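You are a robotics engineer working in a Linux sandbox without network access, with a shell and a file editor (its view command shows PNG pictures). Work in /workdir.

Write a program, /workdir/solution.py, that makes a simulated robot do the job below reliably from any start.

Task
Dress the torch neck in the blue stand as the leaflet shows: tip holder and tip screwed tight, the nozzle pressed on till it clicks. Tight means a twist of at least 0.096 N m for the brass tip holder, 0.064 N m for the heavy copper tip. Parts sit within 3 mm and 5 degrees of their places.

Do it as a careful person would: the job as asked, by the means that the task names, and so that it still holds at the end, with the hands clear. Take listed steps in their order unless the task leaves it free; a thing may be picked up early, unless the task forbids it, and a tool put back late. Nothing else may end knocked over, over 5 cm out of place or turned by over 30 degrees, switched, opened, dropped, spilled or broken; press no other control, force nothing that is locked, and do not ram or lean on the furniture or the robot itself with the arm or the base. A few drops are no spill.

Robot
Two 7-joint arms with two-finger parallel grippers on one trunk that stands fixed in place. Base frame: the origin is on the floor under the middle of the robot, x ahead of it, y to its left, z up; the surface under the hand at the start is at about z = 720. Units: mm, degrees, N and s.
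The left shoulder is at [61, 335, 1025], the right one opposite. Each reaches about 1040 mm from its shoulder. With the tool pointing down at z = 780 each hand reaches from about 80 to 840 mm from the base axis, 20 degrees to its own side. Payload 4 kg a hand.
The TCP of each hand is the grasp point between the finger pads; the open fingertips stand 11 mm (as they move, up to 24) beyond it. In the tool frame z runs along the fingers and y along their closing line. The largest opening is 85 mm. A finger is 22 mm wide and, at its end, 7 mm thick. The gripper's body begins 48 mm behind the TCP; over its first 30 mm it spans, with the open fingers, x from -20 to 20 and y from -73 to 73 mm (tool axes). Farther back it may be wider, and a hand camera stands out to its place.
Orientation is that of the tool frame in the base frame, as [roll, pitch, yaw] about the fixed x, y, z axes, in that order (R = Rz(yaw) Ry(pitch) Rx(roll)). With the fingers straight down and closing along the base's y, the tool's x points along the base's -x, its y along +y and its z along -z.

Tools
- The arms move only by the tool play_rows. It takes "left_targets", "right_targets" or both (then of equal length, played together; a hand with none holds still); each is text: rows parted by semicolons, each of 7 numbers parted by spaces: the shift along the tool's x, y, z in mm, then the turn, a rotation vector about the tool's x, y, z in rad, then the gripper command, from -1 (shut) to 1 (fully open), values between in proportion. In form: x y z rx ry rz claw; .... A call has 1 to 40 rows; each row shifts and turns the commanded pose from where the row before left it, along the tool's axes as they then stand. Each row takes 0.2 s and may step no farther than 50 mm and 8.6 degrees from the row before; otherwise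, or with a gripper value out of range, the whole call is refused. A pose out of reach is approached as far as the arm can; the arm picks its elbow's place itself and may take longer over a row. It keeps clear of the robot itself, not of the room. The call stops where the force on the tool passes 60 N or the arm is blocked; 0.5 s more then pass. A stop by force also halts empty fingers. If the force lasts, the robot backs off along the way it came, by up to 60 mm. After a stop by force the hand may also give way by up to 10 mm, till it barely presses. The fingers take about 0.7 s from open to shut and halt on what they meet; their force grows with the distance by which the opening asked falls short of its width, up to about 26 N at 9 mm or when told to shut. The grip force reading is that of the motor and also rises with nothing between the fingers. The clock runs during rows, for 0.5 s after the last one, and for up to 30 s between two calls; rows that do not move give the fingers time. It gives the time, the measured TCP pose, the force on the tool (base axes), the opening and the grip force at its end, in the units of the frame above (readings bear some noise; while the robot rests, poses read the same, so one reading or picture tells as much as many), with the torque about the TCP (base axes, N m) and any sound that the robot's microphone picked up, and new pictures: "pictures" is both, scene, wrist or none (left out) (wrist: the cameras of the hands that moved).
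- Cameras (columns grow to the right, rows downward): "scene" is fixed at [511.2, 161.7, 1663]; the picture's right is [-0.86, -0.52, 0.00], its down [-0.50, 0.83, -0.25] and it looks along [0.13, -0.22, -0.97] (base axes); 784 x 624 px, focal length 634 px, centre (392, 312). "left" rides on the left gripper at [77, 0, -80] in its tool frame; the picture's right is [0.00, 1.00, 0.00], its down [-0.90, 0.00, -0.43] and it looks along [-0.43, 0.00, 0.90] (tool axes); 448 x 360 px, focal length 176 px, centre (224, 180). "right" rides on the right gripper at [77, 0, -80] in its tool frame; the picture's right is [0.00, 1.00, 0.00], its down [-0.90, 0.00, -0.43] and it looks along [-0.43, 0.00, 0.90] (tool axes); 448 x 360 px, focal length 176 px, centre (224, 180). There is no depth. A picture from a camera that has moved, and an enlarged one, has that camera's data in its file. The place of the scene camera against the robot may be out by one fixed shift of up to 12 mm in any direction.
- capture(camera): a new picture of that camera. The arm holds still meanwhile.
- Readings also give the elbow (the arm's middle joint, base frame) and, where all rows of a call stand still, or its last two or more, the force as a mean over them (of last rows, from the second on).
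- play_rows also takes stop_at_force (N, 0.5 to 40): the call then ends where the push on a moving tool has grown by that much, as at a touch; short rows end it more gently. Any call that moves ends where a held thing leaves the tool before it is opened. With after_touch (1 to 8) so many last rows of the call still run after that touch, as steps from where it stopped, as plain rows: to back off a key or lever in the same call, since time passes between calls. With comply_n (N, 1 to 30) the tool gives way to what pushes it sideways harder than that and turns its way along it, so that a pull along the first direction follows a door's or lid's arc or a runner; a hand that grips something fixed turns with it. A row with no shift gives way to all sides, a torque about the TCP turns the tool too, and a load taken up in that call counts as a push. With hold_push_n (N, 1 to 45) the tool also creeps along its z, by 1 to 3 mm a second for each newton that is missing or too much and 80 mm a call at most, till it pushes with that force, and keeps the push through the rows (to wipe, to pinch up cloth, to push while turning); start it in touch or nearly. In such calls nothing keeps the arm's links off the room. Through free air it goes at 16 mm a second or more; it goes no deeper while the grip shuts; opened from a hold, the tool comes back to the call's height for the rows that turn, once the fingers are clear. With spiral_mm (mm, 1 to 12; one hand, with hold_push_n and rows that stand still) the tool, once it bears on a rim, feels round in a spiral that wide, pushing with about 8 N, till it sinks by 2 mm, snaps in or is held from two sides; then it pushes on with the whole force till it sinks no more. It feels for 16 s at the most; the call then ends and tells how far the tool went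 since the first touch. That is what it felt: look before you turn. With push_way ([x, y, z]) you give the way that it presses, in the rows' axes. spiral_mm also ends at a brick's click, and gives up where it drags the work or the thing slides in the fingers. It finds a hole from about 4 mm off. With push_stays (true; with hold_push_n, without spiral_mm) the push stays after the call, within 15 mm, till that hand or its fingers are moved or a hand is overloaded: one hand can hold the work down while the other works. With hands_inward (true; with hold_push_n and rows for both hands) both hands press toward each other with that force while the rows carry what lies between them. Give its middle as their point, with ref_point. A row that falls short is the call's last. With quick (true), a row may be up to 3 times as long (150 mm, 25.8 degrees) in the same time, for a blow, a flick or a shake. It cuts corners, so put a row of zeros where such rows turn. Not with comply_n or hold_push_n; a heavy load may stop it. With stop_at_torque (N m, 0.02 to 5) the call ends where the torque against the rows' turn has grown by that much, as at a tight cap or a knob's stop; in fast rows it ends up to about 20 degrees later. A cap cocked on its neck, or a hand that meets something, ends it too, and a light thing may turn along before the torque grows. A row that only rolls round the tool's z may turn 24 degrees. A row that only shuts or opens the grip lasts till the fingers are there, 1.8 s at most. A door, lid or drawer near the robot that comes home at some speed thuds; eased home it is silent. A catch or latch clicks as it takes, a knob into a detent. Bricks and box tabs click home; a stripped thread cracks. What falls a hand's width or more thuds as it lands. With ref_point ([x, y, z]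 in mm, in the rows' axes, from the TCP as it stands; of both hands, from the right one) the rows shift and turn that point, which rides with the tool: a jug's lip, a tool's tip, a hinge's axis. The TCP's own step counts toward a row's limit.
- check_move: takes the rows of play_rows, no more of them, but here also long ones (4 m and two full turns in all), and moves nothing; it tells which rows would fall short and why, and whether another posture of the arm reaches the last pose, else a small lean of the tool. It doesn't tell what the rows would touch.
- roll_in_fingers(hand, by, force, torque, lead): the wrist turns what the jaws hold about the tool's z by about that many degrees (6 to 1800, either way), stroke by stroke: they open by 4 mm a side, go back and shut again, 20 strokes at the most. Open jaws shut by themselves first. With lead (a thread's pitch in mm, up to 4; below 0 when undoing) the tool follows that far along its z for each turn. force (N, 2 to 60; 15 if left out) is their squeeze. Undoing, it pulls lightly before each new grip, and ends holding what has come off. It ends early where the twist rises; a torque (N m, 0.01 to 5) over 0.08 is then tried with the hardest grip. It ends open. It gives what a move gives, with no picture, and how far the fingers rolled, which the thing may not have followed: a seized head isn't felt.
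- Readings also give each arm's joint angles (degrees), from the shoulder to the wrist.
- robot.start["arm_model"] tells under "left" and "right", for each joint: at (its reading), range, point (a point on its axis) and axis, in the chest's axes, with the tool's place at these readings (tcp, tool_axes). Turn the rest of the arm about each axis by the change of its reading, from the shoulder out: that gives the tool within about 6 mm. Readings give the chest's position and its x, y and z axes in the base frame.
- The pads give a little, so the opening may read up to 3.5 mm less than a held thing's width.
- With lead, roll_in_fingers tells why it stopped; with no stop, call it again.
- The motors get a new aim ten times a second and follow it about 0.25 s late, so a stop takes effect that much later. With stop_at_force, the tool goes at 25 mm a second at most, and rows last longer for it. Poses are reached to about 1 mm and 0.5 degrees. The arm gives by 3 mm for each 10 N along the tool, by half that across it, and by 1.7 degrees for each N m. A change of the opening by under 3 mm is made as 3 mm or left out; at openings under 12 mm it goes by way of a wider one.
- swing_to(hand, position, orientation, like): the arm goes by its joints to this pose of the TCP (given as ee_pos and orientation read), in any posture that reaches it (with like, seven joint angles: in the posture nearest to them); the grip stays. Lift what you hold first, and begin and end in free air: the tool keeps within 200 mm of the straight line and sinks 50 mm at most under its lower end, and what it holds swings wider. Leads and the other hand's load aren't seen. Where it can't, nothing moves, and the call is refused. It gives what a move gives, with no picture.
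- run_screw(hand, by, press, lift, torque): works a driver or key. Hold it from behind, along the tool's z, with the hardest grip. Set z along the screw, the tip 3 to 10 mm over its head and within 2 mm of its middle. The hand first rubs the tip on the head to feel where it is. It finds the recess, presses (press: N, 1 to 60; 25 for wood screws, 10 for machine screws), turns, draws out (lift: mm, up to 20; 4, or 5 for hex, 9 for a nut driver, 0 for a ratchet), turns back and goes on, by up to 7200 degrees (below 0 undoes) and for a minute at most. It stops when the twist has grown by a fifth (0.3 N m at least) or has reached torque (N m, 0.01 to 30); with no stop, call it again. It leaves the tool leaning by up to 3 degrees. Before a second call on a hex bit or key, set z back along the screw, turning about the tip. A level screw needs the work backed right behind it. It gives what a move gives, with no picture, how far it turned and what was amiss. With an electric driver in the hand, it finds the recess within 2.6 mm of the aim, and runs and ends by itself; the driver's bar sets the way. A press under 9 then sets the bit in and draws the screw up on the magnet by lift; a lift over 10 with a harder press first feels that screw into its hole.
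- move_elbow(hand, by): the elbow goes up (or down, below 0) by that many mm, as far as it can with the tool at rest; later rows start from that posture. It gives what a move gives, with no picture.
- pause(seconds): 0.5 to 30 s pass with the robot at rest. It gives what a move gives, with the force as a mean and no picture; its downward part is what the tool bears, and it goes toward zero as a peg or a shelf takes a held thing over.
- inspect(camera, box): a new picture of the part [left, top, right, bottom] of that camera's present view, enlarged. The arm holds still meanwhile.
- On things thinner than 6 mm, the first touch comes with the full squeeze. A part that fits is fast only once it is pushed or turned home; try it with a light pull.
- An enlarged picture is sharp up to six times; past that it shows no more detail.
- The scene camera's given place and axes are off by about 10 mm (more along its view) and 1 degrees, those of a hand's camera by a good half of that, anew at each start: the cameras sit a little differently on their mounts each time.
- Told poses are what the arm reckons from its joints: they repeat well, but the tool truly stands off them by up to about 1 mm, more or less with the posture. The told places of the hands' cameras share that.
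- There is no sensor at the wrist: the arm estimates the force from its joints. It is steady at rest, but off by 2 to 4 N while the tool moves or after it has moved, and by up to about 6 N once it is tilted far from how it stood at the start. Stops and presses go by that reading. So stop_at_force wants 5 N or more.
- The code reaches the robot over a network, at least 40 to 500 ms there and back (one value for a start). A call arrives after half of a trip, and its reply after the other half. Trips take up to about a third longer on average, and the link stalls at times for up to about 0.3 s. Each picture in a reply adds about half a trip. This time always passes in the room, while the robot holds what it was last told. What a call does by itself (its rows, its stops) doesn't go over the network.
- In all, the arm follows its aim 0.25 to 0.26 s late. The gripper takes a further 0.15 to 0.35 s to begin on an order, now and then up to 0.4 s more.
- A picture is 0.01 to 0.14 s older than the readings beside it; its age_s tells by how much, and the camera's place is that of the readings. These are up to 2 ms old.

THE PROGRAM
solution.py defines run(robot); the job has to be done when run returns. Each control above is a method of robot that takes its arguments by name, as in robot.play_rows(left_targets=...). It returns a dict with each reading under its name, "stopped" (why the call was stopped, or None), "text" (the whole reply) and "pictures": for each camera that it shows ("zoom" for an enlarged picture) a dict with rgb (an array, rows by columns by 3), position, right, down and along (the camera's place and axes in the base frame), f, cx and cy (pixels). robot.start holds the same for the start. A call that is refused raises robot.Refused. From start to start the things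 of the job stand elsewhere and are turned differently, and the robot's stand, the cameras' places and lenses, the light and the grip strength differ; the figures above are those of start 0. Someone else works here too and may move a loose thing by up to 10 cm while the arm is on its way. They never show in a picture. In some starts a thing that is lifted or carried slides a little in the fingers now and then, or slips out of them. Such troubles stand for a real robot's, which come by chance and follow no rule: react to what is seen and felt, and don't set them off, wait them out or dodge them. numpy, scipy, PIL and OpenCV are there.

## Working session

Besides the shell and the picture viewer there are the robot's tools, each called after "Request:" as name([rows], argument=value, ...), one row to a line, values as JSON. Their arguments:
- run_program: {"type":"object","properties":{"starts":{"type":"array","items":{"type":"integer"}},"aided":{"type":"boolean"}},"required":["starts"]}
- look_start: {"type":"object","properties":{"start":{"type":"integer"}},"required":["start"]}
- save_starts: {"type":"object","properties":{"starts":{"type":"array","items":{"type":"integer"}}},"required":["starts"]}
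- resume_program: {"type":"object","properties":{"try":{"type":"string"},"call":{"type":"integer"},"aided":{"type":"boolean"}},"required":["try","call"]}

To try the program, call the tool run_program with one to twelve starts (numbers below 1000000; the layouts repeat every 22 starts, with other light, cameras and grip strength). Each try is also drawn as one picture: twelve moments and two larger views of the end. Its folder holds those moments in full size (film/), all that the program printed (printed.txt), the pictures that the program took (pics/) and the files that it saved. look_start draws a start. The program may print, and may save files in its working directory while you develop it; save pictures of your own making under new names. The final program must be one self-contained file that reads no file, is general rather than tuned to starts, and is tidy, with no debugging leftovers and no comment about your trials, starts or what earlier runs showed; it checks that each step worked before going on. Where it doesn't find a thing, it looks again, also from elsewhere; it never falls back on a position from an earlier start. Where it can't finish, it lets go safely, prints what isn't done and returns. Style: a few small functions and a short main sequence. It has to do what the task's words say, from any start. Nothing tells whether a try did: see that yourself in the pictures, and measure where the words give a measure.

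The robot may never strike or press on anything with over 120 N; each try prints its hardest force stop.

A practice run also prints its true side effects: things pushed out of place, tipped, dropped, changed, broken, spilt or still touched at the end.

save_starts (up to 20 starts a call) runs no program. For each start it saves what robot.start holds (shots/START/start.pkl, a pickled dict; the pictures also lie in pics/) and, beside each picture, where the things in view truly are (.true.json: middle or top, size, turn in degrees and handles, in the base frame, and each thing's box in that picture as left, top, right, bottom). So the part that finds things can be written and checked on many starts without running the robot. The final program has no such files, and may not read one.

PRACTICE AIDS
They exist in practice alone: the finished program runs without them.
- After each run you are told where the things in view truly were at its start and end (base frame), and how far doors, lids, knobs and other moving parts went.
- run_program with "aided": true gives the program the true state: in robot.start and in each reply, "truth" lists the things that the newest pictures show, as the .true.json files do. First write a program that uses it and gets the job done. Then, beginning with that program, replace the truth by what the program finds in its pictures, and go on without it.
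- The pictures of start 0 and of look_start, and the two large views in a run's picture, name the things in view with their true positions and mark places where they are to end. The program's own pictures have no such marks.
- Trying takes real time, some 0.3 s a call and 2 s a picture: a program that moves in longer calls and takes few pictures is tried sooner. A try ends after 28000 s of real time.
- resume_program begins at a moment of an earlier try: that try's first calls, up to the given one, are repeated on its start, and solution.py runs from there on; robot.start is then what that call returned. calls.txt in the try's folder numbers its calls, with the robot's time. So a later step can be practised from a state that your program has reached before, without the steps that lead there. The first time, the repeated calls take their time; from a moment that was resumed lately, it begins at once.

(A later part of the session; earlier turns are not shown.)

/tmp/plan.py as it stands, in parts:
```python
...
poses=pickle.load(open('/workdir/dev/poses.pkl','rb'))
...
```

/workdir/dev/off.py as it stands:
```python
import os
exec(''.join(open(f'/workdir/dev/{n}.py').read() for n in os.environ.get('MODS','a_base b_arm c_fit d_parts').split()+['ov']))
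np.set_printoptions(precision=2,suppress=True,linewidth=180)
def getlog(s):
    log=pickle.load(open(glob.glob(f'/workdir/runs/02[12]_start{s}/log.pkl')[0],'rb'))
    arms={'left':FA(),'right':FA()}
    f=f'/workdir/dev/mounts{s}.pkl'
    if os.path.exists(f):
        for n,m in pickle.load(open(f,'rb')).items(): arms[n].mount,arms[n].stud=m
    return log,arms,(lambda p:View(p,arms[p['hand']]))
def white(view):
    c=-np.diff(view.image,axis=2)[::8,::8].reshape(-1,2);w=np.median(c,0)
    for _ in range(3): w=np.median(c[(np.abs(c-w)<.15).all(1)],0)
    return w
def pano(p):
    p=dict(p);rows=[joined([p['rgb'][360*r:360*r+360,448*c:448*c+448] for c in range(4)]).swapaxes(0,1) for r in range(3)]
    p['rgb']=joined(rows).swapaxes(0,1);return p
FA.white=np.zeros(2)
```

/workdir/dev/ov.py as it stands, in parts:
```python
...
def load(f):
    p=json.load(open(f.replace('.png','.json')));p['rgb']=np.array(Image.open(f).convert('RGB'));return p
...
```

```bash
cd /workdir; cat /tmp/plan.py; python3 - <<'E'
import pickle,numpy as np
s=pickle.load(open('shots/0/start.pkl','rb'))
print(s['arm_model']['left'])
p=pickle.load(open('dev/poses.pkl','rb'));print(type(p),list(p)[:8])
import json,glob
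for k in range(12):
    t=json.load(open(glob.glob(f'shots/{k}/pics/*scene.true.json')[0]))
    t=t if isinstance(t,list) else t.get('things',t)
    print(k,[(x['name'].split()[-1],x.get('centre')) for x in t])
E
```

```text
import os;os.environ['OMP_NUM_THREADS']='1';os.environ['MODS']='a_base b_arm c_fit d_parts e_obst f_plan'
exec(open('/workdir/dev/off.py').read())
poses=pickle.load(open('/workdir/dev/poses.pkl','rb'))
class RB: pass
def one(s):
    log,arms,V=getlog(s);rb=RB();rb.start=pickle.load(open(f'/workdir/shots/{s}/start.pkl','rb'))
    A={n:Arm(rb,n) for n in ('left','right')};o=''
    for k,part in enumerate(PARTS):
        out,t,c=log['close'][part.name];T=poses[s][part.name];arm=A['left' if k<3 else 'right']
        f=f'/tmp/rel{s}{part.name}.npy'
        if not os.path.exists(f): np.save(f,relief([V(x[1]) for x in out]))
        t0=time.time();tree=obstacles(np.load(f),part.shape,T);stud=arms['left'].stud;stud=stud[:3,3] if stud.ndim==2 else stud
        b=choose_grasp(arm,part,T,tree,stud,797+[32,32,32,53,53,83][k])
        if not b: o+=f'{s} {part.name} none\n';continue
        cost,G,end,w,direct=b;H=np.linalg.inv(G)@end
        o+=f'{s} {part.name:9s} cost {cost:.2f} crowd {crowding(tree,G,w+6):.2f} lean {angle(G[:3,2],-Z):.0f} slant {np.degrees(np.arctan2(H[0,2],-H[2,2])):.0f} mid {apply(H,Z*np.mean(part.zone))[[0,2]].round()} {"" if direct else "INDIRECT"} w {w:.0f} {time.time()-t0:.0f}s\n'
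    return o
from multiprocessing import Pool
with Pool(2) as p: print(''.join(p.map(one,[int(a) for a in sys.argv[1:]] or range(12),1)))
{'at': [6.39, 20.02, -31.26, 81.68, 10.41, 81.19, 142.26], 'range': [[-175.0, 175.0], [-126.0, 126.0], [-175.0, 175.0], [2.0, 145.0], [-175.0, 175.0], [-117.0, 117.0], [-175.0, 175.0]], 'point': [[60.0, 330.0, -128.4], [60.6, 335.3, 0.0], [132.9, 333.7, 197.7], [200.7, 320.6, 396.5], [360.0, 189.6, 365.6], [442.7, 125.4, 349.4], [442.7, 125.5, 181.9]], 'axis': [[0.0, 0.0, -1.0], [0.1112, 0.9938, 0.0], [0.3402, -0.0381, 0.9396], [0.5797, 0.7952, -0.1776], [0.7819, -0.6042, -0.1535], [0.6116, 0.7912, 0.001], [0.0004, 0.001, -1.0]], 'slides': [False, False, False, False, False, False, False], 'tcp': [442.7, 125.6, 39.9], 'tool_axes': [[-1.0, -0.0005, -0.0004], [-0.0005, 1.0, 0.001], [0.0004, 0.001, -1.0]]}
<class 'list'> [{'insulator': array([[ 9.99995942e-01,  2.18156713e-03, -1.83220608e-03,
         5.72323936e+02],
       [-2.17759856e-03,  9.99995285e-01,  2.16521315e-03,
         6.76777223e+01],
       [ 1.83692100e-03, -2.16121456e-03,  9.99995977e-01,
         7.19898025e+02],
       [ 0.00000000e+00,  0.00000000e+00,  0.00000000e+00,
         1.00000000e+00]]), 'spring': array([[ 9.99494867e-01,  6.97907458e-04, -3.17730142e-02,
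         6.59577226e+02],
       [-2.45950446e-04,  9.99898772e-01,  1.42262424e-02,
         4.89003671e+01],
       [ 3.17797265e-02, -1.42112417e-02,  9.99393861e-01,
         7.19166392e+02],
       [ 0.00000000e+00,  0.00000000e+00,  0.00000000e+00,
         1.00000000e+00]]), 'holder': array([[ 2.44291543e-02,  1.38468320e-01,  9.90065523e-01,
         6.34636482e+02],
       [ 8.64754704e-01,  4.93986454e-01, -9.04250258e-02,
         1.36271585e+02],
       [-5.01599959e-01,  8.58372826e-01, -1.07673460e-01,
         7.41439089e+02],
       [ 0.00000000e+00,  0.00000000e+00,  0.00000000e+00,
         1.00000000e+00]]), 'diffuser': array([[ 9.39634712e-01, -3.42135265e-01, -5.48349533e-03,
         5.90413497e+02],
       [ 3.42179193e-01,  9.39518221e-01,  1.47956582e-02,
        -3.88167708e+02],
       [ 8.97273336e-05, -1.57788521e-02,  9.99875502e-01,
         7.19442213e+02],
       [ 0.00000000e+00,  0.00000000e+00,  0.00000000e+00,
         1.00000000e+00]]), 'tip': array([[ 4.14038401e-01,  7.50920793e-04,  9.10259105e-01,
         5.02053155e+02],
       [ 9.09985430e-01,  2.41922470e-02, -4.13933875e-01,
        -3.36918300e+02],
       [-2.23320447e-02,  9.99707043e-01,  9.33319229e-03,
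         7.24859143e+02],
       [ 0.00000000e+00,  0.00000000e+00,  0.00000000e+00,
         1.00000000e+00]]), 'nozzle': array([[ 6.16405579e-01,  4.73633060e-03,  7.87414585e-01,
         6.35029946e+02],
       [ 7.87428752e-01, -3.26361299e-03, -6.16397039e-01,
        -2.11939292e+02],
       [-3.49643687e-04,  9.99983458e-01, -5.74123215e-03,
         7.44237736e+02],
       [ 0.00000000e+00,  0.00000000e+00,  0.00000000e+00,
         1.00000000e+00]])}, {'insulator': array([[ 9.99998571e-01,  1.57789570e-03, -6.06623950e-04,
         6.84870942e+02],
       [-1.58536001e-03,  9.99920519e-01, -1.25076842e-02,
         1.52187317e+02],
       [ 5.86839914e-04,  1.25086280e-02,  9.99921592e-01,
         7.32945948e+02],
       [ 0.00000000e+00,  0.00000000e+00,  0.00000000e+00,
         1.00000000e+00]]), 'spring': array([[ 9.39284681e-01, -3.42971063e-01, -1.07302775e-02,
         7.09184266e+02],
       [ 3.43019725e-01,  9.39323332e-01,  3.02435095e-03,
         8.69096284e+01],
       [ 9.04193518e-03, -6.52142337e-03,  9.99937855e-01,
         7.20360988e+02],
       [ 0.00000000e+00,  0.00000000e+00,  0.00000000e+00,
         1.00000000e+00]]), 'holder': array([[-8.64970685e-01, -4.97409597e-01,  6.64033589e-02,
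         8.23209399e+02],
       [ 3.29932407e-04,  1.31760705e-01,  9.91281498e-01,
         1.52731913e+02],
       [-5.01822284e-01,  8.57451345e-01, -1.13805036e-01,
         7.30666008e+02],
       [ 0.00000000e+00,  0.00000000e+00,  0.00000000e+00,
         1.00000000e+00]]), 'diffuser': array([[ 9.99996736e-01, -1.69291527e-03,  1.91359642e-03,
         5.83000821e+02],
       [ 1.68802178e-03,  9.99995309e-01,  2.55594675e-03,
        -2.46703346e+02],
       [-1.91791444e-03, -2.55270822e-03,  9.99994903e-01,
         7.19933606e+02],
       [ 0.00000000e+00,  0.00000000e+00,  0.00000000e+00,
         1.00000000e+00]]), 'tip': array([[-9.65283865e-01, -3.46506961e-03,  2.61180117e-01,
         7.55320853e+02],
       [ 2.61202007e-01, -9.91025249e-03,  9.65233287e-01,
        -3.54272929e+02],
       [-7.56239617e-04,  9.99944889e-01,  1.04712900e-02,
         7.37347454e+02],
       [ 0.00000000e+00,  0.00000000e+00,  0.00000000e+00,
         1.00000000e+00]]), 'nozzle': array([[ 9.13925838e-01, -8.33741753e-02, -3.97225766e-01,
         7.43256862e+02],
       [-4.05667368e-01, -2.19400464e-01, -8.87297821e-01,
        -3.37864439e+02],
       [-1.31737932e-02,  9.72065936e-01, -2.34337935e-01,
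         7.47782485e+02],
       [ 0.00000000e+00,  0.00000000e+00,  0.00000000e+00,
         1.00000000e+00]])}, {'insulator': array([[ 9.99984850e-01, -4.15710993e-03, -3.60802752e-03,
         7.24660414e+02],
       [ 4.15048016e-03,  9.99989688e-01, -1.84305184e-03,
         2.85622780e+02],
       [ 3.61565208e-03,  1.82804887e-03,  9.99991793e-01,
         7.33067047e+02],
       [ 0.00000000e+00,  0.00000000e+00,  0.00000000e+00,
         1.00000000e+00]]), 'spring': array([[ 9.99991483e-01, -3.92031113e-03, -1.29036845e-03,
         5.99123303e+02],
       [ 3.93024976e-03,  9.99961919e-01,  7.79191818e-03,
         3.14570643e+02],
       [ 1.25977256e-03, -7.79692329e-03,  9.99968810e-01,
         7.31930907e+02],
       [ 0.00000000e+00,  0.00000000e+00,  0.00000000e+00,
         1.00000000e+00]]), 'holder': array([[ 4.26868623e-01,  1.32261099e-01, -8.94589392e-01,
         5.93498909e+02],
       [-7.58745754e-01, -4.85853110e-01, -4.33879750e-01,
         2.66246184e+02],
       [-4.92024451e-01,  8.63975554e-01, -1.07042901e-01,
         7.42024502e+02],
       [ 0.00000000e+00,  0.00000000e+00,  0.00000000e+00,
         1.00000000e+00]]), 'diffuser': array([[ 7.66377539e-01,  6.42379296e-01,  3.78270899e-03,
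         8.26433199e+02],
       [-6.42368786e-01,  7.66386768e-01, -3.69654390e-03,
        -7.49876621e+01],
       [-5.27360138e-03,  4.03054030e-04,  9.99986013e-01,
         7.20420845e+02],
       [ 0.00000000e+00,  0.00000000e+00,  0.00000000e+00,
         1.00000000e+00]]), 'tip': array([[-4.08992495e-01,  3.45096468e-01,  8.44768351e-01,
         5.64250739e+02],
       [ 6.32866177e-01, -5.59664355e-01,  5.35029169e-01,
        -1.20984940e+02],
       [ 6.57423411e-01,  7.53448231e-01,  1.04986391e-02,
         7.25310021e+02],
       [ 0.00000000e+00,  0.00000000e+00,  0.00000000e+00,
         1.00000000e+00]]), 'nozzle': array([[ 2.97009912e-01,  1.14844461e-01,  9.47942963e-01,
         5.71062872e+02],
       [ 8.91447478e-01,  3.22429818e-01, -3.18371492e-01,
        -2.43650395e+01],
       [-3.42208279e-01,  9.39600853e-01, -6.61295288e-03,
         7.31955905e+02],
       [ 0.00000000e+00,  0.00000000e+00,  0.00000000e+00,
         1.00000000e+00]])}, {'insulator': array([[ 9.99998470e-01, -2.62046144e-06,  1.74948604e-03,
         5.21576426e+02],
       [ 9.15769512e-06,  9.99993019e-01, -3.73666199e-03,
         3.24064466e+02],
       [-1.74946403e-03,  3.73667229e-03,  9.99991488e-01,
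         7.19566612e+02],
       [ 0.00000000e+00,  0.00000000e+00,  0.00000000e+00,
         1.00000000e+00]]), 'spring': array([[ 9.39612251e-01, -3.42072717e-01, -1.07272539e-02,
         7.36407740e+02],
       [ 3.42125426e-01,  9.39647844e-01,  3.48184542e-03,
         2.02237536e+02],
       [ 8.88879668e-03, -6.94165093e-03,  9.99936399e-01,
         7.18830773e+02],
       [ 0.00000000e+00,  0.00000000e+00,  0.00000000e+00,
         1.00000000e+00]]), 'holder': array([[ 2.36911290e-01,  2.47903970e-01,  9.39370354e-01,
         6.13611420e+02],
       [ 8.38596854e-01,  4.36018182e-01, -3.26563106e-01,
         2.88631830e+02],
       [-4.90538844e-01,  8.65119510e-01, -1.04593860e-01,
         7.41104599e+02],
       [ 0.00000000e+00,  0.00000000e+00,  0.00000000e+00,
         1.00000000e+00]]), 'diffuser': array([[ 9.39579525e-01,  3.42330566e-01,  3.16632859e-04,
         5.88004209e+02],
       [-3.42319196e-01,  9.39555101e-01, -7.33351024e-03,
        -7.18062562e+01],
       [-2.80797873e-03,  6.78202656e-03,  9.99973059e-01,
         7.19895880e+02],
       [ 0.00000000e+00,  0.00000000e+00,  0.00000000e+00,
         1.00000000e+00]]), 'tip': array([[ 8.28902973e-01,  3.14726387e-03, -5.59383550e-01,
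         7.98826133e+02],
       [-5.59392402e-01,  4.58612296e-03, -8.28890287e-01,
        -2.11041914e+02],
       [-4.33347152e-05,  9.99984531e-01,  5.56200645e-03,
         7.25577072e+02],
       [ 0.00000000e+00,  0.00000000e+00,  0.00000000e+00,
         1.00000000e+00]]), 'nozzle': array([[-3.46205777e-02,  3.01147770e-03, -9.99395991e-01,
         6.89678713e+02],
       [-9.99400522e-01,  7.33622130e-06,  3.46207568e-02,
        -1.67910244e+02],
       [ 1.11591427e-04,  9.99995465e-01,  3.00941840e-03,
         7.44501290e+02],
       [ 0.00000000e+00,  0.00000000e+00,  0.00000000e+00,
         1.00000000e+00]])}, {'insulator': array([[ 9.99996696e-01, -1.62759033e-03, -1.98994676e-03,
         7.39711774e+02],
       [ 1.61469861e-03,  9.99977811e-01, -6.46296031e-03,
         3.17231559e+02],
       [ 2.00042165e-03,  6.45972579e-03,  9.99977135e-01,
         7.19814144e+02],
       [ 0.00000000e+00,  0.00000000e+00,  0.00000000e+00,
         1.00000000e+00]]), 'spring': array([[ 9.99996989e-01, -1.33659865e-03,  2.05818517e-03,
         7.67786304e+02],
       [ 1.33799570e-03,  9.99998875e-01, -6.77550187e-04,
         1.41333199e+02],
       [-2.05727725e-03,  6.80301990e-04,  9.99997652e-01,
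         7.19515912e+02],
       [ 0.00000000e+00,  0.00000000e+00,  0.00000000e+00,
         1.00000000e+00]]), 'holder': array([[ 6.77778333e-01, -4.56142058e-01, -5.76672311e-01,
         7.92532858e+02],
       [-5.43362400e-01,  2.17655674e-01, -8.10791780e-01,
         2.33177597e+02],
       [ 4.95352231e-01,  8.62879152e-01, -1.00328143e-01,
         7.29369068e+02],
       [ 0.00000000e+00,  0.00000000e+00,  0.00000000e+00,
         1.00000000e+00]]), 'diffuser': array([[ 9.91295368e-01,  4.26647930e-03,  1.31587575e-01,
         5.84896548e+02],
       [ 1.31647942e-01, -2.05782625e-02, -9.91082920e-01,
        -2.56027583e+02],
       [-1.52059111e-03,  9.99779142e-01, -2.09608095e-02,
         7.29783825e+02],
       [ 0.00000000e+00,  0.00000000e+00,  0.00000000e+00,
         1.00000000e+00]]), 'tip': array([[-1.68072366e-01, -1.77582921e-02,  9.85614693e-01,
         5.63341859e+02],
       [ 9.85774580e-01, -3.42879599e-03,  1.68037853e-01,
        -1.69416332e+02],
       [ 3.95406428e-04,  9.99836430e-01,  1.80819588e-02,
         7.37218710e+02],
       [ 0.00000000e+00,  0.00000000e+00,  0.00000000e+00,
         1.00000000e+00]]), 'nozzle': array([[-7.88059291e-01,  1.31088131e-03,  6.15597949e-01,
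         6.75208024e+02],
       [ 6.15598952e-01,  5.48445632e-04,  7.88059407e-01,
        -3.22331753e+02],
       [ 6.95430345e-04,  9.99998990e-01, -1.23918484e-03,
         7.32291757e+02],
       [ 0.00000000e+00,  0.00000000e+00,  0.00000000e+00,
         1.00000000e+00]])}, {'insulator': array([[ 9.99998463e-01, -5.94564845e-04,  1.64952280e-03,
         8.64161160e+02],
       [ 5.96251193e-04,  9.99999300e-01, -1.02202170e-03,
         4.48917158e+02],
       [-1.64891399e-03,  1.02300365e-03,  9.99998117e-01,
         7.19977699e+02],
       [ 0.00000000e+00,  0.00000000e+00,  0.00000000e+00,
         1.00000000e+00]]), 'spring': array([[ 9.99979250e-01,  1.06947490e-03, -6.35266840e-03,
         6.08335851e+02],
       [-1.04805862e-03,  9.99993760e-01,  3.37359816e-03,
         2.46801011e+02],
       [ 6.35623673e-03, -3.36687019e-03,  9.99974131e-01,
         7.19650372e+02],
       [ 0.00000000e+00,  0.00000000e+00,  0.00000000e+00,
         1.00000000e+00]]), 'holder': array([[ 7.78689433e-01,  3.71802594e-01, -5.05376689e-01,
         5.74881047e+02],
       [-3.97537215e-01, -3.30787542e-01, -8.55887706e-01,
         3.74218799e+02],
       [-4.85393582e-01,  8.67376754e-01, -1.09775395e-01,
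         7.29650833e+02],
       [ 0.00000000e+00,  0.00000000e+00,  0.00000000e+00,
         1.00000000e+00]]), 'diffuser': array([[ 9.99992846e-01, -3.62921872e-04,  3.76514649e-03,
         8.13445533e+02],
       [ 3.36668954e-04,  9.99975646e-01,  6.97090730e-03,
        -1.98494627e+02],
       [-3.76758469e-03, -6.96958982e-03,  9.99968615e-01,
         7.19311175e+02],
       [ 0.00000000e+00,  0.00000000e+00,  0.00000000e+00,
         1.00000000e+00]]), 'tip': array([[-2.03771758e-01,  8.13620097e-02, -9.75631741e-01,
         6.75398964e+02],
       [-9.24965763e-01,  3.10546402e-01,  2.19087356e-01,
        -2.97067587e+01],
       [ 3.20804315e-01,  9.47069773e-01,  1.19764871e-02,
         7.24811781e+02],
       [ 0.00000000e+00,  0.00000000e+00,  0.00000000e+00,
         1.00000000e+00]]), 'nozzle': array([[ 1.51491892e-01, -1.09294919e-02,  9.88398074e-01,
         6.56537393e+02],
       [ 9.88457005e-01,  3.41444973e-03, -1.51463168e-01,
        -1.76035169e+02],
       [-1.71942007e-03,  9.99934442e-01,  1.13205943e-02,
         7.43444844e+02],
       [ 0.00000000e+00,  0.00000000e+00,  0.00000000e+00,
         1.00000000e+00]])}, {'insulator': array([[ 9.99999298e-01, -4.73617646e-04, -1.08657254e-03,
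         7.12783296e+02],
       [ 4.70959064e-04,  9.99996898e-01, -2.44571258e-03,
         2.55010191e+02],
       [ 1.08772750e-03,  2.44519913e-03,  9.99996419e-01,
         7.21401516e+02],
       [ 0.00000000e+00,  0.00000000e+00,  0.00000000e+00,
         1.00000000e+00]]), 'spring': array([[ 9.39245102e-01,  3.43224427e-01, -3.95354754e-03,
         6.25107375e+02],
       [-3.43214366e-01,  9.39252269e-01,  3.01247777e-03,
         2.42236274e+02],
       [ 4.74733446e-03, -1.47254068e-03,  9.99987647e-01,
         7.20936442e+02],
       [ 0.00000000e+00,  0.00000000e+00,  0.00000000e+00,
         1.00000000e+00]]), 'holder': array([[-8.69188595e-01,  4.68471824e-01, -1.58257187e-01,
         5.13620643e+02],
       [-8.56601181e-02,  1.72556569e-01,  9.81267841e-01,
         2.85566060e+02],
       [ 4.87004652e-01,  8.66463144e-01, -1.09854850e-01,
         7.31088286e+02],
       [ 0.00000000e+00,  0.00000000e+00,  0.00000000e+00,
         1.00000000e+00]]), 'diffuser': array([[ 9.39514477e-01, -3.42504284e-01, -1.83367121e-03,
         6.82174359e+02],
       [ 3.42499902e-01,  9.39514961e-01, -2.33569020e-03,
        -3.80087453e+01],
       [ 2.52274544e-03,  1.56638255e-03,  9.99995591e-01,
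         7.31365736e+02],
       [ 0.00000000e+00,  0.00000000e+00,  0.00000000e+00,
         1.00000000e+00]]), 'tip': array([[ 9.99405034e-01, -6.06424987e-03,  3.39529421e-02,
         7.95607058e+02],
       [ 3.40677359e-02,  1.99524168e-02, -9.99220341e-01,
        -4.94959835e+01],
       [ 5.38207857e-03,  9.99782539e-01,  2.01471411e-02,
         7.24195396e+02],
       [ 0.00000000e+00,  0.00000000e+00,  0.00000000e+00,
         1.00000000e+00]]), 'nozzle': array([[-5.44882912e-02,  6.78609310e-05,  9.98514407e-01,
         6.47425406e+02],
       [ 9.98510952e-01,  2.63527034e-03,  5.44879235e-02,
        -1.76493690e+02],
       [-2.62765780e-03,  9.99996525e-01, -2.11351260e-04,
         7.31392154e+02],
       [ 0.00000000e+00,  0.00000000e+00,  0.00000000e+00,
         1.00000000e+00]])}, {'insulator': array([[ 9.99984351e-01,  9.26213563e-04,  5.51716428e-03,
         6.76949313e+02],
       [-9.05812759e-04,  9.99992748e-01, -3.69904917e-03,
         1.04193738e+02],
       [-5.52055038e-03,  3.69399377e-03,  9.99977939e-01,
         7.19985641e+02],
       [ 0.00000000e+00,  0.00000000e+00,  0.00000000e+00,
         1.00000000e+00]]), 'spring': array([[ 9.99955208e-01, -2.03074759e-03, -9.24434009e-03,
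         6.39617446e+02],
       [ 1.98468102e-03,  9.99985582e-01, -4.98966839e-03,
         2.61984414e+02],
       [ 9.25433956e-03,  4.97109782e-03,  9.99944821e-01,
         7.19353400e+02],
       [ 0.00000000e+00,  0.00000000e+00,  0.00000000e+00,
         1.00000000e+00]]), 'holder': array([[ 8.64294020e-01, -5.02493311e-01, -2.22782313e-02,
         7.24570310e+02],
       [-7.19664913e-02, -7.97041550e-02, -9.94217316e-01,
         1.73514594e+02],
       [ 4.97811883e-01,  8.60899367e-01, -1.05050505e-01,
         7.29264323e+02],
       [ 0.00000000e+00,  0.00000000e+00,  0.00000000e+00,
         1.00000000e+00]]), 'diffuser': array([[ 9.99995397e-01, -1.39254746e-03, -2.69566234e-03,
         7.32181540e+02],
       [ 1.38593941e-03,  9.99996034e-01, -2.45168338e-03,
        -1.89999004e+02],
       [ 2.69906574e-03,  2.44793607e-03,  9.99993361e-01,
         7.19444541e+02],
       [ 0.00000000e+00,  0.00000000e+00,  0.00000000e+00,
         1.00000000e+00]]), 'tip': array([[ 2.24630699e-02, -1.54388594e-02,  9.99628457e-01,
         7.00369327e+02],
       [ 9.39524844e-01, -3.41462789e-01, -2.63862118e-02,
        -3.37711797e+02],
       [ 3.41743294e-01,  9.39768485e-01,  6.83488948e-03,
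         7.37120709e+02],
       [ 0.00000000e+00,  0.00000000e+00,  0.00000000e+00,
         1.00000000e+00]]), 'nozzle': array([[ 9.25981236e-01,  4.54484518e-04, -3.77569258e-01,
         5.34530214e+02],
       [-3.77556041e-01, -7.33876911e-03, -9.25957655e-01,
        -1.91873788e+02],
       [-3.19172702e-03,  9.99972968e-01, -6.62396911e-03,
         7.32169677e+02],
       [ 0.00000000e+00,  0.00000000e+00,  0.00000000e+00,
         1.00000000e+00]])}]
0 [('stand', [615.0, -71.0, 774.0]), ('insulator', [572.0, 68.0, 726.0]), ('spring', [660.0, 49.0, 725.0]), ('diffuser', [590.0, -386.0, 728.0]), ('holder', [650.0, 135.0, 740.0]), ('tip', [519.0, -343.0, 726.0]), ('nozzle', [667.0, -236.0, 745.0]), ('board', [665.0, -284.0, 734.0]), ('board', [680.0, 155.0, 729.0])]
1 [('stand', [653.0, -103.0, 774.0]), ('insulator', [684.0, 152.0, 738.0]), ('spring', [708.0, 87.0, 725.0]), ('diffuser', [583.0, -247.0, 728.0]), ('holder', [824.0, 168.0, 728.0]), ('tip', [760.0, -337.0, 738.0]), ('nozzle', [726.0, -375.0, 739.0]), ('board', [712.0, -299.0, 734.0]), ('t-shirt', [732.0, -542.0, 768.0]), ('tray', [710.0, -550.0, 750.0]), ('board', [687.0, 168.0, 729.0])]
2 [('stand', [720.0, 80.0, 774.0]), ('insulator', [724.0, 287.0, 738.0]), ('spring', [599.0, 316.0, 737.0]), ('diffuser', [827.0, -74.0, 728.0]), ('holder', [580.0, 261.0, 740.0]), ('tip', [581.0, -110.0, 726.0]), ('nozzle', [611.0, -37.0, 733.0]), ('board', [661.0, 263.0, 729.0]), ('t-shirt', [727.0, 617.0, 749.0]), ('t-shirt', [732.0, 622.0, 729.0]), ('board', [705.0, -115.0, 734.0])]
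3 [('stand', [603.0, 42.0, 774.0]), ('insulator', [521.0, 324.0, 726.0]), ('spring', [736.0, 202.0, 725.0]), ('diffuser', [588.0, -72.0, 728.0]), ('holder', [627.0, 283.0, 740.0]), ('tip', [788.0, -227.0, 726.0]), ('nozzle', [648.0, -167.0, 745.0]), ('board', [712.0, 295.0, 729.0]), ('board', [675.0, -196.0, 734.0])]
4 [('stand', [657.0, 13.0, 774.0]), ('insulator', [739.0, 318.0, 726.0]), ('spring', [767.0, 142.0, 725.0]), ('diffuser', [585.0, -264.0, 729.0]), ('holder', [783.0, 222.0, 728.0]), ('tip', [581.0, -166.0, 738.0]), ('nozzle', [700.0, -289.0, 733.0]), ('board', [643.0, -182.0, 734.0]), ('board', [655.0, 235.0, 729.0]), ('t-shirt', [682.0, -442.0, 768.0]), ('tray', [660.0, -450.0, 750.0]), ('t-shirt', [677.0, 517.0, 749.0]), ('t-shirt', [682.0, 522.0, 729.0])]
5 [('stand', [719.0, 120.0, 774.0]), ('insulator', [864.0, 449.0, 726.0]), ('spring', [608.0, 247.0, 725.0]), ('diffuser', [814.0, -198.0, 728.0]), ('holder', [567.0, 362.0, 728.0]), ('tip', [657.0, -25.0, 726.0]), ('nozzle', [698.0, -182.0, 745.0]), ('board', [728.0, 367.0, 729.0])]
6 [('stand', [664.0, 77.0, 774.0]), ('insulator', [713.0, 254.0, 726.0]), ('spring', [626.0, 241.0, 725.0]), ('diffuser', [682.0, -38.0, 740.0]), ('holder', [512.0, 299.0, 728.0]), ('tip', [796.0, -68.0, 726.0]), ('nozzle', [689.0, -174.0, 734.0]), ('board', [622.0, -83.0, 734.0]), ('board', [699.0, 341.0, 729.0]), ('t-shirt', [682.0, -342.0, 768.0]), ('tray', [660.0, -350.0, 750.0]), ('t-shirt', [677.0, 617.0, 749.0]), ('t-shirt', [682.0, 622.0, 729.0])]
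7 [('stand', [696.0, -72.0, 774.0]), ('insulator', [678.0, 104.0, 726.0]), ('spring', [640.0, 262.0, 725.0]), ('diffuser', [732.0, -190.0, 728.0]), ('holder', [725.0, 159.0, 728.0]), ('tip', [719.0, -339.0, 738.0]), ('nozzle', [519.0, -231.0, 733.0]), ('board', [701.0, -296.0, 734.0]), ('board', [615.0, 188.0, 729.0]), ('t-shirt', [682.0, -492.0, 768.0]), ('tray', [660.0, -500.0, 750.0]), ('t-shirt', [677.0, 467.0, 749.0])]
8 [('stand', [734.0, 58.0, 774.0]), ('insulator', [568.0, 216.0, 738.0]), ('spring', [517.0, 212.0, 731.0]), ('diffuser', [631.0, -282.0, 728.0]), ('holder', [582.0, 288.0, 740.0]), ('tip', [727.0, -133.0, 726.0]), ('nozzle', [640.0, -132.0, 739.0]), ('board', [655.0, -215.0, 734.0]), ('board', [590.0, 254.0, 729.0]), ('t-shirt', [677.0, 517.0, 749.0]), ('t-shirt', [682.0, 522.0, 729.0]), ('t-shirt', [682.0, -442.0, 768.0])]
9 [('stand', [639.0, -32.0, 774.0]), ('insulator', [547.0, 232.0, 726.0]), ('spring', [634.0, 150.0, 725.0]), ('diffuser', [800.0, -122.0, 728.0]), ('holder', [711.0, 290.0, 734.0]), ('tip', [606.0, -230.0, 738.0]), ('nozzle', [699.0, -266.0, 745.0]), ('board', [699.0, 231.0, 729.0]), ('board', [699.0, -218.0, 734.0]), ('t-shirt', [682.0, -442.0, 768.0]), ('t-shirt', [677.0, 517.0, 749.0]), ('t-shirt', [682.0, 522.0, 729.0]), ('tray', [660.0, -450.0, 750.0])]
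10 [('stand', [675.0, -134.0, 774.0]), ('insulator', [702.0, 88.0, 738.0]), ('spring', [735.0, 61.0, 731.0]), ('diffuser', [787.0, -293.0, 728.0]), ('holder', [563.0, 227.0, 728.0]), ('tip', [784.0, -233.0, 726.0]), ('nozzle', [538.0, -397.0, 733.0]), ('board', [617.0, -282.0, 734.0]), ('t-shirt', [683.0, -542.0, 768.0]), ('tray', [660.0, -550.0, 750.0]), ('board', [704.0, 136.0, 729.0])]
11 [('stand', [727.0, -126.0, 774.0]), ('insulator', [620.0, 195.0, 726.0]), ('spring', [645.0, 157.0, 725.0]), ('diffuser', [767.0, -293.0, 740.0]), ('holder', [771.0, 106.0, 728.0]), ('tip', [535.0, -230.0, 726.0]), ('nozzle', [716.0, -415.0, 733.0]), ('board', [649.0, 55.0, 729.0]), ('t-shirt', [676.0, 418.0, 749.0]), ('t-shirt', [682.0, 422.0, 729.0]), ('t-shirt', [683.0, -542.0, 768.0]), ('tray', [660.0, -550.0, 750.0])]
```

```bash
cd /workdir/runs; tail -n +41 025_start6/log.txt | cut -c1-200 | grep -v "hover\|identify\|down h" | head -40; grep -n "^48[3-9]" 025_start3/calls.txt | cut -c1-330; grep -h -i "thud\|click" */printed.txt */log.txt | head -5 | cut -c1-300
```

```text
[478 635s cpu94] gripped holder 0.87 12.9 12.4 [-14.35  -0.16  19.08]
[479 636s cpu94] trouble ([511.0, 300.0, 759.0], 96) fit_part:1184 set_on:1041 aim_at_neck:1028 side_views:1018 swing:269
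[483 652s cpu95] laid [584. 178. 720.] 1.79
[513 684s cpu105] grasp (np.float64(1.23), np.True_, 7, 90)
[530 719s cpu105] gripped holder 0.88 12.9 12.4 [-15.12  -0.26  19.66]
[531 721s cpu105] trouble ([585.0, 174.0, 759.0], 96) fit_part:1184 set_on:1041 aim_at_neck:1028 side_views:1018 swing:269
[535 734s cpu105] laid [584. 178. 720.] 1.63
[565 766s cpu115] grasp (np.float64(2.09), np.True_, 36, 60)
[582 798s cpu115] gripped holder 0.66 0.0 12.4 [-5.49  0.75 28.47]
[583 800s cpu115] trouble ([633.0, 182.0, 728.0], 96) fit_part:1180 pick_up:952
[642 845s cpu122] candidates holder [(0.7, 634.0, 184.0), (0.31, 880.0, 441.0), (0.28, 874.0, 496.0), (0.25, 875.0, 552.0), (0.18, 874.0, 531.0)]
[669 872s cpu133] grasp (np.float64(0.98), np.True_, 6, 90)
[685 909s cpu133] gripped holder 0.87 12.9 12.4 [-12.52   0.24  19.8 ]
[686 911s cpu133] trouble ([633.0, 181.0, 759.0], 96) fit_part:1184 set_on:1041 aim_at_neck:1028 side_views:1018 swing:269
[690 924s cpu134] laid [586. 246. 720.] 1.22
[720 956s cpu142] grasp (np.float64(0.98), np.True_, 6, 90)
[735 989s cpu142] gripped holder 0.9 12.9 12.4 [-12.26  -0.15  19.56]
[736 991s cpu142] STOPPED play_rows stopped in row 6 (left hand): the held thing left the tool; the commanded pose is now the measured one
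[736 991s cpu142] trouble ([579.0, 244.0, 728.0], 96) fit_part:1180 pick_up:955 move:221 follow:212 read:147
[766 1023s cpu150] grasp (np.float64(1.19), np.True_, 6, 90)
[784 1059s cpu150] gripped holder 0.9 12.9 12.4 [-15.29  -0.41  19.88]
[785 1060s cpu150] trouble ([578.0, 245.0, 758.0], 96) fit_part:1184 set_on:1041 aim_at_neck:1028 side_views:1018 swing:269
483:483 730.0 s play_rows
484:484 731.9 s play_rows
485:485 734.5 s play_rows
486:486 738.8 s swing_to
487:487 744.0 s swing_to
488:488 752.5 s swing_to
489:489 753.6 s play_rows
```

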